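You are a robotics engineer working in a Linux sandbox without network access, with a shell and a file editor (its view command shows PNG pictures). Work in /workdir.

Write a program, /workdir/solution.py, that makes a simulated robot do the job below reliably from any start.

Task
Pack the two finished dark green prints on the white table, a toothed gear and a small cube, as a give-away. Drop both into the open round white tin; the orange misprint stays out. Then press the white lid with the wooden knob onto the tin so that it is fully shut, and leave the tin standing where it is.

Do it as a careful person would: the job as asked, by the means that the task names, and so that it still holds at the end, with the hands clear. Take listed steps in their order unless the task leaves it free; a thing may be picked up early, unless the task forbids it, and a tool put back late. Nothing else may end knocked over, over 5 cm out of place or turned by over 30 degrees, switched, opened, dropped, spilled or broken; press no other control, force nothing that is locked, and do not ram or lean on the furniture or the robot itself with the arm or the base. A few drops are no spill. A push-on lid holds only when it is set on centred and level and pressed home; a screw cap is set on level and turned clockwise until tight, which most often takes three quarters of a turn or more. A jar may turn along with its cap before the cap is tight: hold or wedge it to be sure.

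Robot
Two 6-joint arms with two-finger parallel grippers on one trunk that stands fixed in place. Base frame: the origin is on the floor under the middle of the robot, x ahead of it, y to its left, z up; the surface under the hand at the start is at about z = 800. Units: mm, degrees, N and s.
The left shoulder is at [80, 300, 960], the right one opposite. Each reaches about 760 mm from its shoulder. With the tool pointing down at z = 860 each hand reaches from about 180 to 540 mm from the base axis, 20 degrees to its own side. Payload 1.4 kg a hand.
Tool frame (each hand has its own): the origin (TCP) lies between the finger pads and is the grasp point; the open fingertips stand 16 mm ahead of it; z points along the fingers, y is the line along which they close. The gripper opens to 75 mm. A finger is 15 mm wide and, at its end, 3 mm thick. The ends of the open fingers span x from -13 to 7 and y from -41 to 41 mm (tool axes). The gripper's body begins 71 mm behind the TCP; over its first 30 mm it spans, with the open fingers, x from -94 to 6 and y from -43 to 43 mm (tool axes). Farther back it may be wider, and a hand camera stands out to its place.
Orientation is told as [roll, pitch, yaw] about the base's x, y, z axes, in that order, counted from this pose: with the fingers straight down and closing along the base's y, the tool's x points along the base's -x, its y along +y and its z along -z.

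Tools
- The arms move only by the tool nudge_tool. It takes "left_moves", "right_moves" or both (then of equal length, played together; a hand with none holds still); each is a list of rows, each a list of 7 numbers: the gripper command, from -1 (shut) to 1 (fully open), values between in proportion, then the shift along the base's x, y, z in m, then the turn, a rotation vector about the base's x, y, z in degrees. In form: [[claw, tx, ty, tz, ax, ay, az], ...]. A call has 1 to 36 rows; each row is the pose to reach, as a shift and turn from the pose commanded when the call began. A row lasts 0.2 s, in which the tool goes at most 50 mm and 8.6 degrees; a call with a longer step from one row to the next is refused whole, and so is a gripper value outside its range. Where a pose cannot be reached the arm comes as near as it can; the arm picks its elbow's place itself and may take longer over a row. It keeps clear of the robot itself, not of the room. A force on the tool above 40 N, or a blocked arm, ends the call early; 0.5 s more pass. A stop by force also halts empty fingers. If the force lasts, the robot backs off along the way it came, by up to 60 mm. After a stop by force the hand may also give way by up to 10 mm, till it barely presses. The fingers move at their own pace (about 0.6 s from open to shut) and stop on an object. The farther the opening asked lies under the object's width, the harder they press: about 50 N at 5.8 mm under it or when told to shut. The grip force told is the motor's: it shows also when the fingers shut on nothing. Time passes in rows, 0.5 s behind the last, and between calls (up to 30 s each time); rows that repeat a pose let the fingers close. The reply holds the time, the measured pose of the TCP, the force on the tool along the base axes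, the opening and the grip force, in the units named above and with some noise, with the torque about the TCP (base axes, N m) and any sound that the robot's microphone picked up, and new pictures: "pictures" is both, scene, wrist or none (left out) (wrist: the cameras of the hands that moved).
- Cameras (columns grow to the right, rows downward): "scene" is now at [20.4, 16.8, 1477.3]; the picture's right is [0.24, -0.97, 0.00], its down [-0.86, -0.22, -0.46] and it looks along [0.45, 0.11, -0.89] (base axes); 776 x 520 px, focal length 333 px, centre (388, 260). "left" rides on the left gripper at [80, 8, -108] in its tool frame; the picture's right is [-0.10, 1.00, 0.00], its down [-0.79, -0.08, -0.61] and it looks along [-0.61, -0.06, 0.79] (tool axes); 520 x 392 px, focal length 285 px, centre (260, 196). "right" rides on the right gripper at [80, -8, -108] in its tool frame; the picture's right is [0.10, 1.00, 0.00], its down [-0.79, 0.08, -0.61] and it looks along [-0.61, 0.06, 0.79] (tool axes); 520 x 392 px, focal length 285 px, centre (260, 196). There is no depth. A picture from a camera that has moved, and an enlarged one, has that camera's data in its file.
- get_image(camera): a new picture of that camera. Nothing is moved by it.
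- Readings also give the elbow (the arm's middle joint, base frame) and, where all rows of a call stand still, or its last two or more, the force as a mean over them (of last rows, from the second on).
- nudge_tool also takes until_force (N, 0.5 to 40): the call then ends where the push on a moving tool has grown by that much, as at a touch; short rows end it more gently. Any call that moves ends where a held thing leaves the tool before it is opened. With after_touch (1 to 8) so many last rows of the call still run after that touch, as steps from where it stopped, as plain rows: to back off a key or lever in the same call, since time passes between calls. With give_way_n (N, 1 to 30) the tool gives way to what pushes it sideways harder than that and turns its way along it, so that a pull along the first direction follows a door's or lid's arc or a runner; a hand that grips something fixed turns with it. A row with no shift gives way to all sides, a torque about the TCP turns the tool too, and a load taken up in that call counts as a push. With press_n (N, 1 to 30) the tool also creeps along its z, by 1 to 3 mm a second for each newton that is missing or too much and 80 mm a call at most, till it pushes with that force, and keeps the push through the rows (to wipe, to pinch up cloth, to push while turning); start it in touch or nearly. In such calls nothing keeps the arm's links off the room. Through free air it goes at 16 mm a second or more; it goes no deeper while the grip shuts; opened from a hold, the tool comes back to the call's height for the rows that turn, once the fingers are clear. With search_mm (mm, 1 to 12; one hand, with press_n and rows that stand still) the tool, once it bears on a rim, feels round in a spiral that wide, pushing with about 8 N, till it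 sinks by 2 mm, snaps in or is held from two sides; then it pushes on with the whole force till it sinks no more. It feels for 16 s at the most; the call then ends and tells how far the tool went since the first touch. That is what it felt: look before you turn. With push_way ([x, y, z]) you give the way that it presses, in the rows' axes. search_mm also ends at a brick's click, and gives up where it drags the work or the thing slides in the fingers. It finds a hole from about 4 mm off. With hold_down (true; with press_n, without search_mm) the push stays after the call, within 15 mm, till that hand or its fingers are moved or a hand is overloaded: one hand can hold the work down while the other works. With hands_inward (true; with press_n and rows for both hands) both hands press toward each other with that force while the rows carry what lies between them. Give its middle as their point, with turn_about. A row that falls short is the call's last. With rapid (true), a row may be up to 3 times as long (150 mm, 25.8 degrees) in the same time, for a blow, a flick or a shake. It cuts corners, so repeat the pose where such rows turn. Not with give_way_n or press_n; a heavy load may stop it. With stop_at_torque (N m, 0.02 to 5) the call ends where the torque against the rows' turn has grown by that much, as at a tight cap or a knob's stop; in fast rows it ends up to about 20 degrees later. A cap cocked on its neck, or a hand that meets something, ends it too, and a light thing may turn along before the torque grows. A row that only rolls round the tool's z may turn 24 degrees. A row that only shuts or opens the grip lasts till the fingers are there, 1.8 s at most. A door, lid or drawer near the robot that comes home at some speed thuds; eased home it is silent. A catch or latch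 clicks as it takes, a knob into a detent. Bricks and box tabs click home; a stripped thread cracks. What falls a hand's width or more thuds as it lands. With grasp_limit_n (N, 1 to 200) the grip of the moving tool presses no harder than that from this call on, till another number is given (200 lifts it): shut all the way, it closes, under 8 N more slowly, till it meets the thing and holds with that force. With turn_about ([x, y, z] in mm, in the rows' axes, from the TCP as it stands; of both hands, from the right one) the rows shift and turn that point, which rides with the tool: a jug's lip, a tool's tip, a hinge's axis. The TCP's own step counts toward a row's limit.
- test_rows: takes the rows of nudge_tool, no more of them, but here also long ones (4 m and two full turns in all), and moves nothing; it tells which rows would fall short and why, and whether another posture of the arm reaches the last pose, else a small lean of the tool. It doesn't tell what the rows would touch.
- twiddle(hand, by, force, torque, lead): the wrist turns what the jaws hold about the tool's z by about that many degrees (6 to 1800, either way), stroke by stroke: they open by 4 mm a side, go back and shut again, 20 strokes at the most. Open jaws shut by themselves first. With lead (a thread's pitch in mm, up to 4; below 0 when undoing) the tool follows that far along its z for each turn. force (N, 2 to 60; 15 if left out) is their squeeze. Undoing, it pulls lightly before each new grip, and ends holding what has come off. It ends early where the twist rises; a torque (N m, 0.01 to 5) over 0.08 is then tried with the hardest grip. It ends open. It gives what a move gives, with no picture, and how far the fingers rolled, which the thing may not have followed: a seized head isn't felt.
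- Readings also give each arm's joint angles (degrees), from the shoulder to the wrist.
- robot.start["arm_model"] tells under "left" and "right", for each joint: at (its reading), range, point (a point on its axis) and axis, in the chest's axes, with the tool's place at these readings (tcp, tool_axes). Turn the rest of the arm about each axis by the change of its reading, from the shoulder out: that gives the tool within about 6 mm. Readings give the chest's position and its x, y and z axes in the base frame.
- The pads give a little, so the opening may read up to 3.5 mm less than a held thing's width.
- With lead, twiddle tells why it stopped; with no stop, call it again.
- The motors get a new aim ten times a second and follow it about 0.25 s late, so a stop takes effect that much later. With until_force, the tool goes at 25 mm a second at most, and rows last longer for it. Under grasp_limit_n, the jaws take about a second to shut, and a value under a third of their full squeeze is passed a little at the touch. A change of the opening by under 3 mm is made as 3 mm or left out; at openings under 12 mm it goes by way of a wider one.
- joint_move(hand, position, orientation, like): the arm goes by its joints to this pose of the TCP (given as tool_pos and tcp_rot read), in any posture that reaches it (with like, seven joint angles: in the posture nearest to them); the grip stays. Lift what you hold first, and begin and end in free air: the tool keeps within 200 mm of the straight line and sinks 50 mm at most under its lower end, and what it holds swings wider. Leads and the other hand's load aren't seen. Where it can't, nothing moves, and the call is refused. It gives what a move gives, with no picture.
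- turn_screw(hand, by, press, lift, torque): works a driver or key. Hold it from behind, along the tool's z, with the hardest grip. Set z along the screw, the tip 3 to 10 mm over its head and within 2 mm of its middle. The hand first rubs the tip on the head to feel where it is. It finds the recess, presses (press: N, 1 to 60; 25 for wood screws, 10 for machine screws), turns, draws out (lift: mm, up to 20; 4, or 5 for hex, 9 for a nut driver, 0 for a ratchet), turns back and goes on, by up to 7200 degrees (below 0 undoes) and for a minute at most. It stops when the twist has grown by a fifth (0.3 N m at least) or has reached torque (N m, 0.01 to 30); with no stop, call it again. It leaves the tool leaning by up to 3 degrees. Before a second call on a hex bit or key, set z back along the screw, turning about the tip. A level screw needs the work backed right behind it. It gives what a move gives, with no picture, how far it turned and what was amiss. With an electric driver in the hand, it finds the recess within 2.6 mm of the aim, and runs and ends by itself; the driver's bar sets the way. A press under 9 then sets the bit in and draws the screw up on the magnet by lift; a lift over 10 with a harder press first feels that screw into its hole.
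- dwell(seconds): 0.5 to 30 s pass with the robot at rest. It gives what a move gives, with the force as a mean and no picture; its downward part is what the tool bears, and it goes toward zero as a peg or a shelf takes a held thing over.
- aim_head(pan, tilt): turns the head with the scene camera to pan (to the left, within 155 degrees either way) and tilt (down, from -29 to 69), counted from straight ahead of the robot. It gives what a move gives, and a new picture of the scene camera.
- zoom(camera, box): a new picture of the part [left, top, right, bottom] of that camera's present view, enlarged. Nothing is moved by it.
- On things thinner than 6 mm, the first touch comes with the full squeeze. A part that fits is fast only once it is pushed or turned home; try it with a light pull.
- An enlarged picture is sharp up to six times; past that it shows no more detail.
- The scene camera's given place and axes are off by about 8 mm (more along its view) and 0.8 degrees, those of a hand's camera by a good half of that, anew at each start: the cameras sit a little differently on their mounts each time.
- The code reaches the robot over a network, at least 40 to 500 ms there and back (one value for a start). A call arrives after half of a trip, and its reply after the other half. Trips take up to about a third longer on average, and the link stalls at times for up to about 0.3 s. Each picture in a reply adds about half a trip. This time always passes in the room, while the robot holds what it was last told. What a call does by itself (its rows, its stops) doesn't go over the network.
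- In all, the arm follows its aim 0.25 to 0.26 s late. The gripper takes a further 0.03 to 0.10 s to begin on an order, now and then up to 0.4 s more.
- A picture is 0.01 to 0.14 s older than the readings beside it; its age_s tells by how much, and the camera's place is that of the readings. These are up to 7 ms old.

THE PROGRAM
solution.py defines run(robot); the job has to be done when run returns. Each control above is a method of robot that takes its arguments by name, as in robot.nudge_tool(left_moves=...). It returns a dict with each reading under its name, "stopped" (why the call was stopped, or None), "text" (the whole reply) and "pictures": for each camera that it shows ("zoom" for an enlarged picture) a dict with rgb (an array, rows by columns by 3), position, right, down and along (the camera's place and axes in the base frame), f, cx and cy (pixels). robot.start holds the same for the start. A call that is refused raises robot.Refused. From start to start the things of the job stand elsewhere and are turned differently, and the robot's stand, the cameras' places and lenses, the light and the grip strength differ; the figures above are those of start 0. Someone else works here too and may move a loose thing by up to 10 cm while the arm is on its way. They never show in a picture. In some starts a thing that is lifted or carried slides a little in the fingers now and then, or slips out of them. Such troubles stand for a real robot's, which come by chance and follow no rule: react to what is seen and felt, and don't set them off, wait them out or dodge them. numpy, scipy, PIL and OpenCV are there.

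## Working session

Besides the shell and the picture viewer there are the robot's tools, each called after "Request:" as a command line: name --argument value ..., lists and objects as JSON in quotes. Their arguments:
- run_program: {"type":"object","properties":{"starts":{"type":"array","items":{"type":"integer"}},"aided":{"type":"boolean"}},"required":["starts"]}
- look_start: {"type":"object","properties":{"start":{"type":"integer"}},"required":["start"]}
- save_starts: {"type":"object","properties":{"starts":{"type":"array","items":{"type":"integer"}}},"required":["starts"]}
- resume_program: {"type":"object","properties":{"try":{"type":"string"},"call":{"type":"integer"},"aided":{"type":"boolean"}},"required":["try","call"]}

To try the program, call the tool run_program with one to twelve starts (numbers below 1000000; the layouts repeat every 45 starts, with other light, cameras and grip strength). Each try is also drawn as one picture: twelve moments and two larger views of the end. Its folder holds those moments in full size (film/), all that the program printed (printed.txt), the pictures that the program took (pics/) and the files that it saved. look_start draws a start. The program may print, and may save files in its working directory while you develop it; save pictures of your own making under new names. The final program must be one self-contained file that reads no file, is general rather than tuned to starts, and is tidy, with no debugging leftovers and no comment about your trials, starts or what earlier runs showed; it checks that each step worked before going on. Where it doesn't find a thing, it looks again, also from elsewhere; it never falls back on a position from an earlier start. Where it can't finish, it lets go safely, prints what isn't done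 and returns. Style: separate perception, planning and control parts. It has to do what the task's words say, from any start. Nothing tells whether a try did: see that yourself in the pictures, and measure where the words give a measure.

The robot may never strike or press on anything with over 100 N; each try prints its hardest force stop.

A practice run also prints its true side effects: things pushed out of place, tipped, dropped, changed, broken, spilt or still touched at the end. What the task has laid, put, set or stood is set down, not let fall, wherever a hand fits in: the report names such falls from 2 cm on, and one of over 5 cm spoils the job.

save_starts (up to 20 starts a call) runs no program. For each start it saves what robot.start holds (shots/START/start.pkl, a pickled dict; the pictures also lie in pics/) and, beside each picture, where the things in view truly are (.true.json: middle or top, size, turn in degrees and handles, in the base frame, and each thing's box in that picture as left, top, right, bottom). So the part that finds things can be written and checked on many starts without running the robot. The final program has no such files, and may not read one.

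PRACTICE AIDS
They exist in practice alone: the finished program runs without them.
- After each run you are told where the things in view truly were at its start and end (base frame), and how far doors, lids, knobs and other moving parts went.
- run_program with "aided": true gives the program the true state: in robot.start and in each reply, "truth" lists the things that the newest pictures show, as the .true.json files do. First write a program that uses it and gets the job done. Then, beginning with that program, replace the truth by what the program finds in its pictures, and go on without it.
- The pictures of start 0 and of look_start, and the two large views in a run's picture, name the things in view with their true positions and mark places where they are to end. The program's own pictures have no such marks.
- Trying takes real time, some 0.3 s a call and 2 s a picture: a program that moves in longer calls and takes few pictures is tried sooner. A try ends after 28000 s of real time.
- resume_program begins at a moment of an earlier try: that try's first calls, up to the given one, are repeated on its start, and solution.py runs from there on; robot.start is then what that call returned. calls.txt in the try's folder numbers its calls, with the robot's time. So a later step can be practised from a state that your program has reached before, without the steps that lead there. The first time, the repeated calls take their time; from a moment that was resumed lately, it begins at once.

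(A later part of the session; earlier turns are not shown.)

```bash
cd /workdir; cat build.sh; wc -l src/* dev/*.py; cat src/a_geometry.py src/b_perception.py
```

```text
#!/bin/bash
# usage: build.sh [extra files]
cd /workdir; cat src/a_geometry.py <(echo) src/b_perception.py <(echo;echo) src/c_planning.py src/d_control.py "$@" > solution.py; python3 -c "import solution"
   104 src/a_geometry.py
   550 src/b_perception.py
   371 src/c_planning.py
   561 src/d_control.py
    39 dev/base.py
    51 dev/faults.py
     2 dev/faults_table.py
    59 dev/fit0.py
    16 dev/gstat.py
    94 dev/hook.py
    26 dev/kin0.py
    24 dev/kin1.py
    20 dev/lagdata.py
    67 dev/lib.py
    16 dev/lidcases.py
    11 dev/m.py
    23 dev/misses.py
     7 dev/mkfaults.py
    15 dev/mont.py
     3 dev/only_survey.py
    26 dev/probe_align.py
    20 dev/prof.py
    14 dev/t_fing.py
    16 dev/t_lag2.py
    10 dev/t_lag3.py
    18 dev/t_lid.py
    14 dev/t_mount.py
    20 dev/t_plan.py
    12 dev/t_prints.py
    25 dev/t_rank.py
    16 dev/t_ring.py
     7 dev/t_scene.py
     6 dev/tab.py
    14 dev/tinmoves.py
    34 dev/tips.py
    12 dev/v_gauge.py
    11 dev/v_lid.py
     8 dev/v_sight.py
  2342 total
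"""Pack the green gear and cube into the round tin and press its lid on.

Units are mm, degrees and N, in the robot's base frame. The head camera maps
the table. Each reach is then guided by the camera of the hand that makes it,
which places things relative to the fingers and so cancels the arm's errors.
"""
from dataclasses import dataclass
from itertools import permutations, product

import cv2
import numpy as np
from scipy.ndimage import gaussian_filter1d, map_coordinates
from scipy.spatial.transform import Rotation

# =============================================================================
# Geometry
# =============================================================================

UP = np.array([0.0, 0.0, 1.0])
TOOL_DOWN = np.diag([-1.0, 1.0, -1.0])

TABLE_Z = 800.0
WORK_AREA = ((220.0, 800.0), (-430.0, 480.0))

PRINTS = ("gear", "cube")
TIN_RADIUS, TIN_HEIGHT = 45.0, 60.0
LID_RADIUS, LID_OVERLAP = 48.0, 14.0
KNOB_RADIUS, KNOB_Z = 10.6, 38.0

MAX_OPENING = 75.0
FINGERTIP_Z = 16.0


def turn(vector):
    """Rotation matrix of a rotation vector in degrees."""
    return Rotation.from_rotvec(np.asarray(vector, float), degrees=True).as_matrix()


def turn_vector(matrix):
    return Rotation.from_matrix(matrix).as_rotvec(degrees=True)


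def turn_onto(a, b):
    """The smallest rotation that takes the unit vector a to b."""
    return Rotation.align_vectors([b], [a])[0].as_matrix()


def angle_between(a, b):
    return np.degrees(np.arccos(np.clip(a @ b, -1.0, 1.0)))


def level_distance(a, b):
    return float(np.hypot(a[0] - b[0], a[1] - b[1]))


class Pose:
    """A position and an orientation."""

    def __init__(self, position=(0.0, 0.0, 0.0), axes=np.eye(3)):
        self.position = np.array(position, float)
        self.axes = np.array(axes, float)

    def __matmul__(self, other):
        return Pose(self.apply(other.position), self.axes @ other.axes)

    @property
    def axis(self):
        return self.axes[:, 2]

    def apply(self, points):
        return np.asarray(points, float) @ self.axes.T + self.position

    def inverse(self):
        return Pose(-self.position @ self.axes, self.axes.T)

    def shifted(self, shift):
        return Pose(self.position + shift, self.axes)

    def unspun(self):
        """This pose without the turn about its own z axis, as for a round thing."""
        return Pose(self.position, turn_onto(UP, self.axis))

    def stepped(self, step):
        """This pose after a step: three shifts and a turn about its origin."""
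        return Pose(self.position + step[:3], turn(step[3:]) @ self.axes)

    def step_to(self, other):
        return np.concatenate([other.position - self.position,
                               turn_vector(other.axes @ self.axes.T)])


def lathe(*profile, count=72):
    """Points on a round body with the given (radius, height) profile."""
    angles = np.linspace(0, 2 * np.pi, count, endpoint=False)
    return np.array([(r * np.cos(a), r * np.sin(a), z) for r, z in profile for a in angles])


def finger_section(side, opening, back):
    """The corners of a finger's cross-section so far behind its tip, in tool axes."""
    thickness = 3.0 + 0.1 * back + 0.0023 * back ** 2
    return [(x, side * (opening / 2 + y), FINGERTIP_Z - back)
            for x in (7.0, -5.0 - 0.8 * back) for y in (0.0, thickness)]


# =============================================================================
# Perception
# =============================================================================

@dataclass
class Part:
    """A convex piece of a thing, and how its outline shows in a picture."""
    points: np.ndarray
    samples: int
    channel: str = "grey"
    outward: int = 0        # sign of the channel's step across the outline; 0: either


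def chamfered_block(half_width, height, chamfer):
    """The corners of a square block whose upright edges are cut off."""
    return np.array([(sx * x, sy * y, z) for sx, sy, z in product((-1, 1), (-1, 1), (0, height))
                     for x, y in permutations((half_width, half_width - chamfer))])


TIN_RIM = Part(lathe((TIN_RADIUS - 0.3, TIN_HEIGHT)), 70)
TIN_BODY = Part(lathe((TIN_RADIUS, 0), (TIN_RADIUS, TIN_HEIGHT)), 110)
LID_BODY = Part(lathe((47.3, 0), (LID_RADIUS, 1), (47.3, 15.5), (46, 18.5), (43, 21), (6, 28)), 130)
LID_KNOB = Part(lathe((8, 34), (10, 36), (KNOB_RADIUS, KNOB_Z), (10.2, 40.5), (8.6, 42.6),
                      (5, 44), count=36), 36, "wood", -1)
SHAPES = {
    "tin": [TIN_RIM, TIN_BODY],
    "lid": [LID_BODY, LID_KNOB],
    "gear": [Part(lathe((16.0, 0), (16.0, 10.3)), 40, "bold", 1),        # the teeth's tips
             Part(lathe((11.15, 11)), 30, "bold", -1),                   # the pale ring on top
             Part(lathe((9.6, 11)), 30, "bold", 1)],
    "cube": [Part(chamfered_block(11.0, 19.3, 2.0), 80, "bold", 1)],
}
LEAST_SUPPORT = {"tin": 0.55, "lid": 0.4, "gear": 0.28, "cube": 0.4}
FINGER_END = ((14.2, -4.3, 2.45), (-8.4, -22.5, 6.6))    # z, x of the far edge, thickness


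class Camera:
    """The pinhole camera of a picture; `mount` corrects its told pose."""

    def __init__(self, picture, mount=Pose()):
        axes = np.column_stack([picture[key] for key in ("right", "down", "along")])
        self.pose = Pose(picture["position"], Rotation.from_matrix(axes).as_matrix()) @ mount
        self.f = picture["f"]
        self.centre = np.array([picture["cx"], picture["cy"]])
        self.size = np.array(picture["rgb"].shape[1::-1])

    def project(self, points):
        local = (np.asarray(points) - self.pose.position) @ self.pose.axes
        return self.centre + self.f * local[..., :2] / np.maximum(local[..., 2:], 1.0)

    def ray(self, pixel):
        direction = self.pose.axes @ [*((pixel - self.centre) / self.f), 1.0]
        return direction / np.linalg.norm(direction)

    def at_height(self, pixel, z):
        ray = self.ray(pixel)
        return self.pose.position + ray * (z - self.pose.position[2]) / min(ray[2], -1e-3)

    def scale(self, point):
        """Pixels per mm at a point."""
        return self.f / max((point - self.pose.position) @ self.pose.axis, 1.0)

    def box(self, point, radius):
        """The part of the picture, in its own proportions, that shows a ball round a point."""
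        half = self.size * np.clip(radius * self.scale(point) / self.size[1], 1 / 12, 1 / 2)
        middle = np.clip(self.project(point), half, self.size - half)
        return [round(edge) for edge in (*(middle - half), *(middle + half))]


class View(Camera):
    """A white-balanced picture, and the parts of it that are hidden."""

    def __init__(self, picture, mount=Pose()):
        super().__init__(picture, mount)
        rgb = cv2.GaussianBlur(picture["rgb"].astype(np.float32), (0, 0), 0.7)
        whiteness = rgb.min(axis=2)
        self.colour = rgb / (np.median(rgb[whiteness >= np.percentile(whiteness, 70)], axis=0) + 1)
        red, _, blue = cv2.split(self.colour)
        grey = np.log(self.colour.mean(axis=2) + 0.1)
        self.channels = {"grey": grey,
                         "bold": 0.3 * grey,          # here only strong edges count
                         "wood": (red - blue) / (red + blue + 0.1)}
        self.hidden = np.zeros(whiteness.shape, np.uint8)

    def sample(self, image, pixels, order=1):
        return map_coordinates(image, [pixels[..., 1] - 0.5, pixels[..., 0] - 0.5],
                               order=order, mode="nearest")

    def shows(self, pixels):
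        inside = ((pixels > 2) & (pixels < self.size - 2)).all(axis=-1)
        return inside & (self.sample(self.hidden, pixels, order=0) == 0)

    def cover(self, points, margin=0.0):
        """Mask of the convex body with these points, grown by a margin in mm."""
        mask = np.zeros_like(self.hidden)
        hull = cv2.convexHull(np.clip(self.project(points), -5000, 5000).astype(np.int32))
        cv2.fillConvexPoly(mask, hull, 1)
        width = int(min(2 * margin * self.scale(points.mean(axis=0)), 60))
        if width > 0:
            cv2.polylines(mask, [hull], True, 1, width)
        return mask

    def hide(self, points, margin=1.5):
        self.hidden |= self.cover(points, margin)

    def hide_gripper(self, tool, opening):
        for side in (-1, 1):
            self.hide(tool.apply(finger_section(side, opening, 0) + finger_section(side, opening, 75)))
        self.hide(tool.apply(list(product((6, -94), (-70, 70), (-58, -90)))))


# --- Fitting a known shape to the edges in a picture --------------------------

@dataclass
class Sighting:
    """A fitted thing: its pose (origin in the middle of its foot) and how well it fits."""
    kind: str
    pose: Pose
    support: float          # share of the visible outline that lies on edges
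    visible: float          # share of the outline that is in sight


def outline(view, part, pose):
    """Evenly spaced points on a part's outline, and its outward normals in the picture."""
    points = pose.apply(part.points)
    order = cv2.convexHull(view.project(points).astype(np.float32), returnPoints=False)[:, 0]
    points = points[np.append(order, order[0])]
    sides = np.diff(view.project(points), axis=0)
    lengths = np.linalg.norm(sides, axis=1) + 1e-9
    run = np.concatenate([[0], np.cumsum(lengths)])
    stations = (np.arange(part.samples) + 0.5) * run[-1] / part.samples
    side = np.searchsorted(run, stations) - 1
    share = ((stations - run[side]) / lengths[side])[:, None]
    normals = sides[side, ::-1] * [1, -1] / lengths[side, None]
    return points[side] * (1 - share) + points[side + 1] * share, normals


def edges_across(view, part, pixels, normals, reach, keep=4):
    """Offsets and weights (0 to 1) of the strongest edges along each normal."""
    offsets = np.arange(-reach - 2, reach + 2.01, 0.5)
    across = pixels[:, None] + normals[:, None] * offsets[:, None]
    along = normals[:, None, ::-1] * [1, -1]
    image = view.channels[part.channel]
    profile = np.mean([view.sample(image, across + along * k) for k in (-2, -1, 0, 1, 2)], axis=0)
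    slope = 2 * gaussian_filter1d(profile, 1.5, axis=1, order=1, mode="nearest")
    slope = np.abs(slope) if part.outward == 0 else slope * part.outward
    before, here, after = slope[:, :-2], slope[:, 1:-1], slope[:, 2:]
    peaks = np.where((here > before) & (here >= after) & view.shows(across[:, 1:-1]),
                     np.maximum(here, 0), 0)
    best = np.argsort(-peaks, axis=1)[:, :keep]
    fine = 0.25 * (before - after) / np.minimum(before - 2 * here + after, -1e-9)
    strength = np.take_along_axis(peaks, best, axis=1)
    position = np.take_along_axis(offsets[1:-1] + np.clip(fine, -0.5, 0.5), best, axis=1)
    return position, strength ** 1.5 / (strength ** 1.5 + 0.014 ** 1.5)


def edge_constraints(view, shape, pose, reach):
    """For each visible outline point: how it moves with a step of the pose, and edges near it."""
    moves, offsets, weights = [], [], []
    for part in shape:
        points, normals = outline(view, part, pose)
        seen = view.shows(view.project(points))
        points, normals = points[seen], normals[seen]
        pixels = view.project(points)
        arms = np.radians(points - pose.position)
        steps = list(np.eye(3)) + [np.cross(axis, arms) for axis in np.eye(3)]
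        moves.append(np.column_stack([((view.project(points + 0.01 * step) - pixels) * normals)
                                      .sum(axis=1) / 0.01 for step in steps]))
        found = edges_across(view, part, pixels, normals, reach)
        offsets.append(found[0])
        weights.append(found[1])
    return np.vstack(moves), np.vstack(offsets), np.vstack(weights)


def best_step(moves, offsets, weights, drift, tolerance):
    """The step that lays most of an outline on edges, by random sampling and reweighting.

    Steps are counted in standard deviations of the prior, from which the pose
    has already drifted by `drift`. Returns the step and each point's match.
    """
    rng = np.random.default_rng(0)
    count, prior = len(moves), np.eye(6) * tolerance ** 2

    def match(steps):
        misses = offsets - (steps @ moves.T)[..., None]
        return weights * np.exp(-0.5 * (misses / tolerance) ** 2)

    def merit(steps):
        return match(steps).max(axis=-1).sum(axis=-1) - 0.5 * ((steps + drift) ** 2).sum(axis=-1)

    def solve(rows, targets, trust):
        weighted = np.swapaxes(rows * trust[..., None], -1, -2)
        return np.linalg.solve(weighted @ rows + prior,
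                               weighted @ targets[..., None] - (prior @ drift)[:, None])[..., 0]

    chances = (weights ** 3).ravel() + 1e-9
    picks = rng.choice(chances.size, (800, 6), p=chances / chances.sum())
    steps = solve(moves[picks // weights.shape[1]], offsets.ravel()[picks], np.ones(picks.shape))
    steps = np.vstack([steps[np.argsort(-merit(steps))[:24]], np.zeros(6)])
    for _ in range(8):
        matches = match(steps)
        steps = solve(moves[None], offsets[np.arange(count), matches.argmax(axis=-1)],
                      matches.max(axis=-1))
    step = steps[np.argmax(merit(steps))]
    return step, match(step).max(axis=-1)


def fit(view, kind, prior, spread, start=None, reach=5.0, shape=None):
    """Fit a shape's outline to the picture.

    `spread` is the uncertainty of the prior pose (three shifts, three turns);
    edges are sought up to `reach` mm from the outline at the start pose.
    """
    shape, pose = shape or SHAPES[kind], start or prior
    spread = np.asarray(spread, float)
    scale = view.scale(pose.position)
    tolerance = max(0.8, 0.35 * scale)
    for millimetres, slack in ((reach, 2.0), (reach / 2, 1.4), (1.5, 1.0)):
        moves, offsets, weights = edge_constraints(view, shape, pose,
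                                                   int(np.clip(millimetres * scale, 3, 60)))
        if len(moves) < 15:
            return Sighting(kind, pose, 0.0, 0.0)
        step, matches = best_step(moves * spread, offsets, weights,
                                  prior.step_to(pose) / spread, slack * tolerance)
        pose = pose.stepped(step * spread)
    return Sighting(kind, pose, float(matches.mean()),
                    len(moves) / sum(part.samples for part in shape))


def best_of(sightings):
    return max(sightings, key=lambda seen: seen.support * np.sqrt(seen.visible), default=None)


# --- Colour blobs ---------------------------------------------------------------

@dataclass
class Blob:
    mask: np.ndarray
    pixel: np.ndarray
    area: int


def blobs(view, mask):
    mask = cv2.morphologyEx((mask & (view.hidden == 0)).astype(np.uint8), cv2.MORPH_CLOSE,
                            np.ones((3, 3), np.uint8))
    count, labels, stats, centres = cv2.connectedComponentsWithStats(mask)
    largest = 1 + np.argsort(-stats[1:, cv2.CC_STAT_AREA])[:30]
    return [Blob(labels == k, centres[k] + 0.5, stats[k, cv2.CC_STAT_AREA]) for k in largest]


def green_blobs(view):
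    red, green, blue = cv2.split(view.colour)
    return blobs(view, ((green - red) / (green + red + 0.1) > 0.14) & (blue < 1.08 * green))


def wood_blobs(view):
    red, green, _ = cv2.split(view.colour)
    return blobs(view, (view.channels["wood"] > 0.17) & (green > 0.5 * red) & (green < 0.92 * red))


def orange_blobs(view):
    red, green, _ = cv2.split(view.colour)
    return blobs(view, (view.channels["wood"] > 0.35) & (green < 0.48 * red))


def placed_blobs(view, found, z, areas):
    """The blobs with a plausible area (mm squared) if they lie at height z, with their places."""
    places = [(blob, view.at_height(blob.pixel, z)) for blob in found]
    return [(blob, place) for blob, place in places
            if areas[0] < blob.area / view.scale(place) ** 2 < areas[1]]


def blobs_near(view, found, point, distance):
    return [blob for blob, place in placed_blobs(view, found, point[2], (100, 1600))
            if level_distance(place, point) < distance]


def in_work_area(place):
    return all(low < value < high for value, (low, high) in zip(place, WORK_AREA))


# --- The things -----------------------------------------------------------------

def fit_print(view, blob, kind, prior, spread):
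    """Fit a gear or a cube, starting from a green blob on it."""
    height = 0.75 * SHAPES[kind][0].points[:, 2].max()
    place = view.at_height(blob.pixel, prior.position[2] + height) - prior.axis * height
    starts = [Pose(place, prior.axes @ turn(UP * yaw))
              for yaw in ((-30, -15, 0, 15, 30, 45) if kind == "cube" else (0,))]
    return best_of([fit(view, kind, Pose(prior.position, start.axes), spread, start, reach=7.0)
                    for start in starts])


def fit_lid(view, knob, prior, spread):
    """Fit the lid, starting from the blob of its knob."""
    eye, ray = view.pose.position, view.ray(knob.pixel)
    distance = np.linalg.norm(view.at_height(knob.pixel, prior.apply(UP * KNOB_Z)[2]) - eye)
    starts = [Pose(eye + ray * (distance + k * spread[2]) - prior.axis * KNOB_Z, prior.axes)
              for k in ((-2, 0, 2) if spread[2] > 3 else (0,))]
    return best_of([fit(view, "lid", prior, spread, start, reach=6.0) for start in starts])


def grid(xs, ys, zs=(0.0,)):
    return np.stack(np.meshgrid(xs, ys, zs), axis=-1).reshape(-1, 3)


def shifts_round(view, pose, spread):
    """Shifts that cover three standard deviations across the line of sight and one along it."""
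    across = np.arange(-3, 3.01, min(0.5, 3.0 / spread[0])) * spread[0]
    sight_line = view.ray(view.project(pose.position))
    return grid(across, across, (-spread[0], 0, spread[0])) @ turn_onto(UP, sight_line).T


def edge_rises(view, part, pose, shifts):
    """Points on a part's outline, and for each shift how steeply the grey rises outward there."""
    scale = view.scale(pose.position)
    grey = cv2.GaussianBlur(view.channels["grey"], (0, 0), 1.5 * scale)
    slope_v, slope_u = np.gradient(grey * scale)
    points, normals = (values[::2] for values in outline(view, part, pose))
    pixels = view.project(points + shifts[:, None])
    rises = (view.sample(slope_u, pixels, order=0) * normals[:, 0]
             + view.sample(slope_v, pixels, order=0) * normals[:, 1])
    return points, rises * view.shows(pixels)


def best_places(pose, shifts, merit, count):
    """The pose after each of the few best shifts that lie well apart."""
    places = []
    for _ in range(count):
        best = shifts[np.argmax(merit)]
        places.append(pose.shifted(best))
        merit = np.where(np.linalg.norm(shifts - best, axis=1) < 18, -1, merit)
    return places


def rim_places(view, pose, shifts, count):
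    """The few shifts of the tin's pose that best lay its rim on edges.

    The far half of the rim is dark on its inner side; below the near half is the white wall.
    """
    points, rises = edge_rises(view, TIN_RIM, pose, shifts)
    near = (points - pose.position)[:, :2] @ (view.pose.position - pose.position)[:2] > 0
    rises = np.where(near, np.abs(rises), np.maximum(rises, 0))
    merit = (rises / (rises + 0.15)).sum(axis=1)
    wall = view.project(points[near] - UP * TIN_HEIGHT / 3 + shifts[:, None])
    whiteness = view.sample(view.colour.min(axis=2), wall, order=0)
    merit *= 1 - ((whiteness < 0.2) & view.shows(wall)).mean(axis=1)
    return best_places(pose, shifts, merit, count)


def fit_tin(view, prior, spread):
    """Fit the tin, starting from the likely places of its rim."""
    starts = [prior, *rim_places(view, prior, shifts_round(view, prior, spread), 4)]
    return best_of([fit(view, "tin", prior, spread, start) for start in starts])


def fit_lid_body(view, prior, spread):
    """Fit the lid without its knob, which fingers may hide."""
    shifts = shifts_round(view, prior, spread)
    rises = np.abs(edge_rises(view, LID_BODY, prior, shifts)[1])
    merit = (rises / (rises + 0.05)).sum(axis=1)
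    return best_of([fit(view, "lid", prior, spread, start, shape=[LID_BODY])
                    for start in [prior, *best_places(prior, shifts, merit, 4)]])


def sight(view, kind, prior, spread):
    """Find a thing within about three standard deviations of a pose; None if it is not there."""
    distance = 3 * spread[0] + 10
    if kind == "tin":
        fits = [fit_tin(view, prior, spread)]
    elif kind == "lid":
        fits = [fit_lid(view, knob, prior, spread)
                for knob in blobs_near(view, wood_blobs(view), prior.apply(UP * KNOB_Z), distance)]
    else:
        fits = [fit_print(view, blob, kind, prior, spread)
                for blob in blobs_near(view, green_blobs(view), prior.apply(UP * 8), distance)]
    if distance < 25:       # so near, no colour is needed, which shade may swallow
        fits.append(fit(view, kind, prior, spread, reach=9.0))
    seen = best_of(fits)
    return seen if seen and seen.support > LEAST_SUPPORT[kind] else None


def camera_mount(picture, tool, opening):
    """The correction to a hand camera's told pose that lays the fingertips on their image.

    Also returns the support of that fit, which is 0.7 before a clear background.
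    """
    view = View(picture)
    shape = [Part(np.array([(x, side * (opening / 2 + y), z - FINGERTIP_Z)
                            for z, back, thickness in FINGER_END
                            for x in (6.8, back) for y in (0.0, thickness)]), 60, "grey", 1)
             for side in (-1, 1)]
    tips = tool @ Pose(UP * FINGERTIP_Z)
    seen = fit(view, "fingers", tips, [4, 4, 4, 0.5, 0.5, 0.5], reach=14.0, shape=shape)
    return view.pose.inverse() @ tips @ seen.pose.inverse() @ view.pose, seen.support


# --- The lid over the tin -------------------------------------------------------

def rim_of(tin):
    return tin.unspun() @ Pose(UP * TIN_HEIGHT)


def tin_below(lid, over_rim):
    """The tin's pose, given the lid's and how that lies over the rim."""
    axes = turn_onto(UP, turn_onto(over_rim.axis, UP) @ lid.axis)
    return Pose(lid.position - axes @ (over_rim.position + UP * TIN_HEIGHT), axes)


def triangulate(side, side_line, above, above_line):
    """Join two measures of the lid's offset, each taken along a line of sight.

    The side view is sure of all but depth; the view from above only of left and right.
    """
    across = np.cross(above_line, UP) / np.linalg.norm(above_line[:2])
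    side_weight = np.eye(3) - 0.98 * np.outer(side_line, side_line)
    above_weight = np.outer(across, across)
    return np.linalg.solve(side_weight + above_weight, side_weight @ side + above_weight @ above)


# --- The whole table ------------------------------------------------------------

ON_TABLE = (6, 6, 5, 1, 1, 1)
ON_TIN = (6, 6, 6, 4, 4, 1)
LEANING = (8, 8, 8, 10, 10, 1)
ANY_YAW = (8, 8, 3, 1, 1, 30)


def on_table(view, seen):
    """A sighting slid along its line of sight until it stands upright on the table."""
    place = view.at_height(view.project(seen.pose.position), TABLE_Z)
    upright = turn_onto(seen.pose.axis, UP) @ seen.pose.axes
    return Sighting(seen.kind, Pose(place, upright), seen.support, seen.visible)


def find_tin(view):
    (x0, x1), (y0, y1) = WORK_AREA
    middle = Pose(((x0 + x1) / 2, (y0 + y1) / 2, TABLE_Z))
    shifts = grid(np.arange(x0, x1, 4), np.arange(y0, y1, 4), [TABLE_Z]) - middle.position
    seen = best_of([fit(view, "tin", place, ON_TABLE) for place in rim_places(view, middle, shifts, 6)])
    return on_table(view, seen) if seen.support > 0.5 and seen.visible > 0.5 else None


def knob_places(view):
    """Where a knob may be, if the lid lies on the table."""
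    found = placed_blobs(view, wood_blobs(view), TABLE_Z + KNOB_Z, (120, 1000))
    return [place for _, place in found if in_work_area(place)]


def lid_sighting(view, place, tin):
    """The lid whose knob shows at a place: on the table, on top of the tin or leaning against it."""
    knobs = blobs_near(view, wood_blobs(view), place, 20)[:1]

    def fits(knob_z, axes, spread):
        return [fit_lid(view, knob, Pose(view.at_height(knob.pixel, TABLE_Z + knob_z)
                                         - axes @ UP * KNOB_Z, axes), spread) for knob in knobs]

    lying = best_of(fits(KNOB_Z, np.eye(3), ON_TABLE))
    if lying is None:
        return None
    if tin is None or level_distance(view.at_height(knobs[0].pixel, TABLE_Z + 80), tin.position) < 100:
        others = fits(KNOB_Z + 53, np.eye(3), ON_TIN)
        if max(lying.support, others[0].support) < 0.6:
            for heading in range(0, 360, 30):
                others += fits(66, turn(turn(UP * heading) @ [40, 0, 0]), LEANING)
        if best_of(others).support > lying.support + 0.08:
            return best_of(others)
    return on_table(view, lying)


def on_tin(lid):
    return lid.position[2] > TABLE_Z + TIN_HEIGHT / 2 and angle_between(lid.axis, UP) < 20


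def find_tin_under(view, lid):
    view.hide(lid.apply(LID_BODY.points))
    seen = fit(view, "tin", Pose((*lid.position[:2], TABLE_Z)), (15, 15, 5, 1, 1, 1), reach=30.0)
    return on_table(view, seen) if seen.support > 0.4 else None


def table_round(view, places, radius):
    """The share of a ring round each place in which the bright table top shows."""
    ring = lathe((radius, TABLE_Z), count=16)
    pixels = view.project(np.reshape(places, (-1, 1, 3)) * [1, 1, 0] + ring)
    shown = view.shows(pixels)
    bright = view.sample(view.colour.max(axis=2), pixels) > 0.45
    return (bright & shown).sum(axis=1) / np.maximum(shown.sum(axis=1), 10)


def green_places(view):
    """Where there is something green on the table, of about a print's size."""
    found = placed_blobs(view, green_blobs(view), TABLE_Z + 10, (25, 1600))
    return [place for _, place in found if in_work_area(place) and table_round(view, place, 30) > 0.55]


def bare_spots(view):
    """Places on the table that are well away from its edges."""
    spots = grid(np.arange(300, 601, 25), np.arange(-300, 301, 25), [TABLE_Z])
    return spots[table_round(view, spots, 70) == 1]


def green_inside(view, tin):
    """Whether something green shows in the tin's opening."""
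    opening = view.cover(tin.apply(TIN_RIM.points)) > 0
    return any((blob.mask & opening).sum() > 20 * view.scale(tin.position) ** 2
               for blob in green_blobs(view))


def print_sightings(view, place):
    """The green thing at a place, fitted as the gear and as the cube."""
    near = [blob for blob, at in placed_blobs(view, green_blobs(view), TABLE_Z + 10, (25, 1600))
            if level_distance(at, place) < 25]
    prior = Pose((*place[:2], TABLE_Z))
    fits = [fit_print(view, blob, kind, prior, ANY_YAW) for blob in near[:1] for kind in PRINTS]
    return [on_table(view, seen) for seen in fits if seen.support > 0.25]


def find_things(eye, view, known_tin=None):
    """The poses, by kind, of what a view of the whole table shows; `eye` takes closer looks."""
    tin = find_tin(view)
    lids = [lid_sighting(eye.look(place, 85), place, tin and tin.pose) for place in knob_places(view)]
    lid = best_of([seen for seen in lids if seen and seen.support > 0.35])
    if lid and on_tin(lid.pose):
        tin = find_tin_under(view, lid.pose)
    things = {seen.kind: seen.pose for seen in (lid, tin) if seen}
    for pose in filter(None, (things.get("tin"), known_tin)):
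        view.hide(pose.apply(TIN_RIM.points))
    prints = [seen for place in green_places(view)
              for seen in print_sightings(eye.look(place, 50), place)]
    for seen in sorted(prints, key=lambda seen: -seen.support):
        if all(level_distance(seen.pose.position, things[kind].position) > 20
               for kind in PRINTS if kind in things):
            things.setdefault(seen.kind, seen.pose)
    return things


def find_clutter(view):
    """Misprints and the cloth's hem, as upright cylinders: x, y, radius, top."""
    clutter = [(*place[:2], 17.0, TABLE_Z + 16)
               for _, place in placed_blobs(view, orange_blobs(view), TABLE_Z + 8, (60, 1500))]
    red, green, blue = cv2.split(view.colour)
    cloth = blobs(view, (view.channels["wood"] < -0.15) & (blue > 1.2 * green) & (blue > 0.2))
    for blob, place in placed_blobs(view, cloth, TABLE_Z, (3000, np.inf)):
        hem = max(cv2.findContours(blob.mask.astype(np.uint8), cv2.RETR_EXTERNAL,
                                   cv2.CHAIN_APPROX_NONE)[0], key=len)[:, 0]
        clutter += [(*view.at_height(pixel, TABLE_Z + 3)[:2], 3.0, TABLE_Z + 6)
                    for pixel in hem[::max(1, int(14 * view.scale(place)))]]
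    return [thing for thing in clutter if in_work_area(thing)]
```

```bash
cd /workdir; cat src/c_planning.py
```

```text
# =============================================================================
# Planning
# =============================================================================

SHOULDERS = {"left": np.array([60.0, 300.0, 960.0]), "right": np.array([60.0, -300.0, 960.0])}
SHOULDER_OFFSET, UPPER_ARM, FOREARM, WRIST_LINK = 20.0, 264.0, 252.2, 74.0
WRIST_IN_TOOL = np.array([-44.0, 0.0, -166.3])
# Joints: swing, shoulder, elbow, wrist pitch, wrist yaw, roll.
JOINT_LOW = np.array([-120.0, -80.0, 0.0, -164.0, -88.0, -118.0])
JOINT_HIGH = np.array([120.0, 117.0, 161.0, 11.7, 88.0, 118.0])

TRAVEL_Z = TABLE_Z + TIN_HEIGHT + 22          # hands and what they carry travel above this
PAD_POINT = np.array([0.0, 0.0, 10.0])        # the spot between the pads that takes a thing
HAND_CAMERA = np.array([80.0, 0.0, -108.0])
LOW_CORNER = np.array([7.0, 0.0, FINGERTIP_Z])
ARCH = 25.0                                   # long ways rise this much higher in between
ROW_TIME = 0.2
RELAY_COST = 300.0                            # of setting a thing down for another grip
LEANS = (10, 15, 20, 25, 30, 35, 40, 44, 48, 52, 55)


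@dataclass
class Kind:
    """How a thing is gripped, and the room that it takes."""
    radius: float
    height: float
    tip_height: float = 0.0     # of the fingertips over its foot, when gripped
    opening: float = 0.0        # of the fingers, as they come down round it
    widths: tuple = ()          # the openings at which they can be holding it


KINDS = {
    "gear": Kind(16.5, 11.0, 2.5, 52.0, (24.0, 35.0)),
    "cube": Kind(15.0, 20.0, 4.0, 46.0, (16.0, 31.0)),
    "lid": Kind(LID_RADIUS, 44.0, 29.5, 46.0, (15.0, 23.0)),
    "tin": Kind(TIN_RADIUS + 0.5, TIN_HEIGHT),
}


def attitude(heading, lean):
    """Tool axes with the fingers closing level, leaning out by `lean` toward `heading`."""
    return turn(UP * heading) @ turn([0, -lean, 0]) @ TOOL_DOWN


def bearing(side, place):
    return np.degrees(np.arctan2(*(place - SHOULDERS[side])[1::-1]))


def inverse_kinematics(side, pose):
    """The joint angles for a tool pose, and the reach (mm) that is left to spare."""
    wrist = pose.apply(WRIST_IN_TOOL) - SHOULDERS[side]
    swing = np.arctan2(wrist[1], wrist[0])
    pitch, yaw, roll = Rotation.from_matrix(
        turn(-UP * np.degrees(swing)) @ pose.axes @ TOOL_DOWN).as_euler("YXZ")
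    out = np.hypot(*wrist[:2]) - SHOULDER_OFFSET + WRIST_LINK * np.sin(pitch)
    up = wrist[2] + WRIST_LINK * np.cos(pitch)
    span = np.hypot(out, up)
    elbow = np.arccos(np.clip((span ** 2 - UPPER_ARM ** 2 - FOREARM ** 2)
                              / (2 * UPPER_ARM * FOREARM), -1, 1))
    rise = np.arctan2(up, out) + np.arctan2(FOREARM * np.sin(elbow),
                                            UPPER_ARM + FOREARM * np.cos(elbow))
    joints = np.degrees([swing, np.pi / 2 - rise, elbow, rise - elbow + pitch, yaw, roll])
    return joints, UPPER_ARM + FOREARM - span


def forward_kinematics(side, joints):
    swing, shoulder, elbow, wrist_pitch, yaw, roll = np.radians(joints)
    rise = np.pi / 2 - shoulder
    pitch = wrist_pitch - rise + elbow
    out = (SHOULDER_OFFSET + UPPER_ARM * np.cos(rise) + FOREARM * np.cos(rise - elbow)
           - WRIST_LINK * np.sin(pitch))
    up = UPPER_ARM * np.sin(rise) + FOREARM * np.sin(rise - elbow) - WRIST_LINK * np.cos(pitch)
    plane = turn(UP * joints[0])
    axes = plane @ Rotation.from_euler("YXZ", [pitch, yaw, roll]).as_matrix() @ TOOL_DOWN
    return Pose(SHOULDERS[side] + plane @ [out, 0, up] - axes @ WRIST_IN_TOOL, axes)


def reach_margin(side, pose):
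    """Roughly how far (mm) the tool could move before the arm meets a limit."""
    joints, spare = inverse_kinematics(side, pose)
    return min(spare, 2.0 * np.minimum(joints - JOINT_LOW, JOINT_HIGH - joints).min())


def finger_points(opening):
    """Points all over the two fingers, in tool axes."""
    sections = np.array([finger_section(side, opening, back)
                         for side in (-1, 1) for back in range(0, 77, 4)])
    return np.vstack([sections[:, :2] * (1 - share) + sections[:, 2:] * share
                      for share in (0.0, 0.25, 0.5, 0.75, 1.0)]).reshape(-1, 3)


BODY_POINTS = np.vstack([grid((6, -19, -44, -69, -94), (-62, -31, 0, 31, 62), (-65,)),
                         grid((68, 97), (-22, 0, 22), (-98, -128))])     # gripper and camera


def hand_points(opening):
    return np.vstack([finger_points(opening), BODY_POINTS])


class Layout:
    """The things' poses by kind, clutter as rows of x, y, radius, top, and spots of bare table."""

    def __init__(self, things, clutter=(), spots=()):
        self.things = things
        self.clutter = np.reshape(clutter, (-1, 4))
        self.spots = np.reshape(spots, (-1, 3))

    def shifted(self, shift):
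        return Layout({kind: pose.shifted(shift) for kind, pose in self.things.items()},
                      self.clutter + np.insert(shift, 2, 0.0), self.spots + shift)

    def obstacles(self, but=None):
        """Everything as upright cylinders, in rows like the clutter's."""
        rows = [self.clutter]
        for kind, pose in self.things.items():
            x, y, z = pose.position
            if kind == "lid" != but:
                rows += [(x, y, LID_RADIUS, z + 24), (x, y, KNOB_RADIUS, z + KINDS[kind].height)]
            elif kind != but:
                rows.append((x, y, KINDS[kind].radius, z + KINDS[kind].height))
        return np.vstack(rows)


def clearance(points, obstacles):
    """The least distance from the points to the cylinders; below zero where they cut in."""
    points = points.reshape(-1, 3)
    points = points[points[:, 2] < obstacles[:, 3].max(initial=0) + 30]
    beside = np.linalg.norm(points[:, None, :2] - obstacles[:, :2], axis=2) - obstacles[:, 2]
    above = points[:, 2:] - obstacles[:, 3]
    outside = np.hypot(np.maximum(beside, 0), np.maximum(above, 0))
    return (outside + np.minimum(np.maximum(beside, above), 0)).min(initial=30.0)


def in_sight(tool, point, obstacles):
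    """Whether the hand's camera has a free view of a point and of a print's width round it."""
    line = np.linspace(tool.apply(HAND_CAMERA), point, 30)
    return clearance(line, obstacles[obstacles[:, 3] > point[2] + 20]) > 14


def shortfall(value, wanted):
    return max(0.0, wanted - value)


def cheapest(options, judge):
    """The best of (cost, option) pairs, where `judge` adds a cost or rules an option out."""
    best, least = None, np.inf
    for cost, option in sorted(options, key=lambda pair: pair[0]):
        if cost >= least:
            break
        verdict = judge(option)
        if verdict is not None and cost + verdict[0] < least:
            least, best = cost + verdict[0], verdict[1]
    return best, least


def lean_cost(lean):
    return 0.25 * abs(lean - 20) + 0.5 * shortfall(40, lean)


@dataclass
class Reach:
    """A tool pose to work at, and the pose at travelling height from which to come down."""
    side: str
    heading: float
    lean: float
    pose: Pose
    hover: Pose


def raised(pose, rise):
    """The pose above a working pose, drawn back a little where the tool leans far out."""
    outward = pose.axis * [1, 1, 0] / max(np.hypot(*pose.axis[:2]), 1e-6)
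    return pose.shifted(rise * (UP - outward * 0.012 * shortfall(20, angle_between(pose.axis, -UP))))


def hover_over(pose, below=0.0):
    """The pose at travelling height for a hand whose load hangs so far below its fingertips."""
    lowest = min(pose.apply(hand_points(0))[:, 2].min(), pose.apply(LOW_CORNER)[2] - below)
    return raised(pose, max(TRAVEL_Z - lowest, 35.0))


def grip_pose(kind, thing, heading, lean, short=0.0):
    """The tool pose with a thing between the ends of the pads, `short` mm short of its middle."""
    axes = attitude(heading, lean)
    pad = axes @ PAD_POINT + turn(UP * heading) @ [short, 0, 0]
    upright = Pose((-pad[0], -pad[1], KINDS[kind].tip_height - (axes @ LOW_CORNER)[2]), axes)
    return thing.unspun() @ upright


def plan_grip(side, kind, thing, obstacles, leans, like, failed):
    """The best way for one arm to take a thing, and its cost."""
    straight = bearing(side, thing.position)
    faces = np.degrees(np.arctan2(thing.axes[1, 0], thing.axes[0, 0]))
    headings = [*(straight + np.arange(-100, 101, 10))]
    if kind == "cube":
        headings += [*(straight + (faces - straight) % 90 + np.array([-180, -90, 0, 90]))]
    if like:
        headings.append(like.heading)
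    options = []
    for heading, lean, short in product(headings, leans, (0.0,) if kind == "lid" else (0.0, 5.0)):
        cost = lean_cost(lean) + 0.06 * abs(heading - straight) + 1.5 * short
        if kind == "cube":
            cost += 0.012 * ((heading - faces + 45) % 90 - 45) ** 2
        if like and (heading, lean) != (like.heading, like.lean):
            cost += 3 + 0.05 * abs(heading - like.heading)
        cost += sum(8 + shortfall(abs(heading - old.heading), 20) for old in failed if old.side == side)
        options.append((cost, (heading, lean, short)))
    hand = hand_points(KINDS[kind].opening)

    def judge(option):
        pose = grip_pose(kind, thing, *option)
        if reach_margin(side, pose) < 2:
            return None
        hover = hover_over(pose, below=KINDS[kind].tip_height)
        margin = min(reach_margin(side, pose), reach_margin(side, hover))
        headroom = ((pose.apply(BODY_POINTS) - thing.position) @ thing.axis).min()
        if margin < 2 or headroom < -2:
            return None
        way = np.linspace(0, 1, 6)[:, None, None] * (hover.position - pose.position)
        room = clearance(pose.apply(hand) + way, obstacles)
        if room < -3:
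            return None
        blind = sum(not in_sight(tool, thing.apply(UP * 10), obstacles)
                    for tool in (hover, pose.shifted(UP * 20)))
        return (0.02 * shortfall(margin, 35) ** 2 + 0.15 * shortfall(room, 18) ** 2
                + 0.1 * shortfall(headroom, 14) ** 2 + 8 * blind,
                Reach(side, *option[:2], pose, hover))

    return cheapest(options, judge)


def plan_drop(side, tin, opening, deepest, obstacles):
    """How to hold a print as deep in the tin as the fingers fit at the opening that frees it."""
    straight = bearing(side, tin.position)
    headings = straight + np.array([0, -25, 25, -50, 50])
    options = [(lean_cost(lean) + 0.06 * abs(heading - straight) + 0.6 * (deepest - depth),
                (heading, lean, depth))
               for heading, lean, depth in product(headings, LEANS, np.arange(deepest, 11, -2))]
    hand = hand_points(opening)

    def judge(option):
        heading, lean, depth = option
        axes = attitude(heading, lean)
        points = hand @ axes.T
        height = TIN_HEIGHT - depth - (axes @ LOW_CORNER)[2]
        sunk = points[(points[:, 2] + height < TIN_HEIGHT + 2)
                      & (np.linalg.norm(hand, axis=1) < 100)]
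        middle, radius = cv2.minEnclosingCircle(sunk[:, :2].astype(np.float32))
        if radius > TIN_RADIUS - 7.5:
            return None
        pose = tin.unspun() @ Pose((-middle[0], -middle[1], height), axes)
        hover = hover_over(pose, below=5.0)
        margin = min(reach_margin(side, pose), reach_margin(side, hover))
        room = clearance(pose.apply(BODY_POINTS), obstacles)
        if margin < 2 or room < 4:
            return None
        return (0.02 * shortfall(margin, 35) ** 2 + 0.1 * shortfall(room, 15) ** 2,
                Reach(side, heading, lean, pose, hover))

    return cheapest(options, judge)


def plan_placing(side, held, goal, obstacles=np.zeros((0, 4))):
    """How to stand a thing that is at `held` in the tool on a goal pose, turned as suits the arm."""
    up = held.axis
    lean = np.degrees(np.arctan2(-up[0], -up[2]))
    straight = bearing(side, goal.position)

    def judge(heading):
        axes = attitude(heading, lean)
        axes = turn_onto(axes @ up, goal.axis) @ axes
        pose = Pose(goal.position - axes @ held.position, axes)
        hover = raised(pose, max(TRAVEL_Z - goal.position[2], 45))
        margin = min(reach_margin(side, pose.shifted(UP * 25)), reach_margin(side, hover))
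        room = clearance(pose.apply(hand_points(50)), obstacles)
        if margin < 2 or room < 4:
            return None
        return (0.02 * shortfall(margin, 35) ** 2 + 0.1 * shortfall(room, 15) ** 2,
                Reach(side, heading, lean, pose, hover))

    return cheapest([(0.06 * abs(offset), straight + offset) for offset in range(-40, 41, 20)], judge)


def plan_grip_for_tin(kind, layout, failed, like=None):
    """The grip with which its arm can best go on to the tin.

    It keeps away from the reaches that have `failed`, and near the reach `like`.
    """
    thing, tin = layout.things[kind], layout.things["tin"]
    obstacles = layout.obstacles(but=kind)
    lean_sets = [(lean,) for lean in LEANS] if kind == "lid" else [LEANS]    # a lid keeps its lean
    plans = []
    for side, leans in product([like.side] if like else SHOULDERS, lean_sets):
        grip, cost = plan_grip(side, kind, thing, obstacles, leans, like, failed)
        if grip is None:
            continue
        if kind == "lid":
            onward = plan_placing(side, grip.pose.inverse() @ thing, rim_of(tin))[1]
        else:
            onward = plan_drop(side, tin, 40, 46, obstacles)[1]
        plans.append((cost + min(onward, RELAY_COST), grip))
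    return min(plans, key=lambda plan: plan[0], default=(np.inf, None))[1]


def plan_taking(kind, layout, failed):
    """The grip to begin with. A thing may be nearer than the head camera has it."""
    inward = -layout.things[kind].position * [1, 1, 0]
    for nearer in (0, 15, 30):
        guess = layout.shifted(inward / np.linalg.norm(inward) * nearer)
        grip = plan_grip_for_tin(kind, guess, failed)
        if grip:
            return grip
    return None


def plan_setting_down(side, kind, held, layout):
    """How to stand a held thing on a free spot, if possible one that both arms reach."""
    obstacles, spots = layout.obstacles(), layout.spots
    room = (np.linalg.norm(spots[:, None, :2] - obstacles[:, :2], axis=2)
            - obstacles[:, 2]).min(axis=1, initial=200) - KINDS[kind].radius

    def judge(spot):
        reach, cost = plan_placing(side, held, Pose(spot), obstacles)
        return reach and (cost, reach)

    return cheapest([(0.1 * level_distance(spot, (420, 0)) + shortfall(free, 70), spot)
                     for spot, free in zip(spots, room) if free > 30], judge)[0]


def parking_pose(side):
    """Where a hand waits, clear of the head camera's view of the table."""
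    outward = np.sign(SHOULDERS[side][1])
    return Pose((320.0, 420.0 * outward, 950.0), attitude(20 * outward, 15))


def plan_watch(side, point, across, elevations=(20, 28, 36)):
    """A pose from whose camera a point shows below the fingers, seen across a heading."""
    inward = -np.sign(SHOULDERS[side][1])

    def judge(option):
        heading, distance, elevation = option
        axes = attitude(heading, 72 - elevation)
        eye = point + distance * turn(UP * heading) @ turn([0, elevation, 0]) @ [-1, 0, 0]
        pose = Pose(eye - axes @ HAND_CAMERA, axes)
        wrist = pose.apply(WRIST_IN_TOOL)
        margin = min(reach_margin(side, pose), wrist[0] - 200, 680 - abs(wrist[1]))
        return (0.01 * shortfall(margin, 35) ** 2, pose) if margin > 5 else None

    return cheapest([(0.3 * abs(abs(heading - across) - 90) + 0.05 * abs(distance - 380) + elevation,
                      (heading, distance, elevation))
                     for heading, distance, elevation in product(
                         inward * np.arange(15, 121, 5), range(330, 651, 50), elevations)], judge)[0]


def path(side, start, goal, speed):
    """Poses a row apart that ease from start to goal, round the shoulder and in an arch."""
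    pivot = Pose(SHOULDERS[side])

    def swung(pose, angle):
        return pivot @ Pose(axes=turn(UP * angle)) @ pivot.inverse() @ pose

    swing = bearing(side, goal.position) - bearing(side, start.position)
    step = start.step_to(swung(goal, -swing))
    whole = start.step_to(goal)
    length = max(np.linalg.norm(whole[:3]), 5.5 * np.linalg.norm(whole[3:]))
    count = int(min(2 + np.pi / 2 * length / (speed * ROW_TIME), 34))
    shares = (1 - np.cos(np.linspace(0, np.pi, count + 1)[1:])) / 2
    arch = (np.clip(0.3 * (level_distance(start.position, goal.position) - 40), 0, ARCH)
            * turn(UP * bearing(side, start.position)) @ [-0.4, 0, 1])
    return [swung(start.stepped(step * share).shifted(arch * 2 * np.sqrt(share * (1 - share))),
                  swing * share) for share in shares]
```

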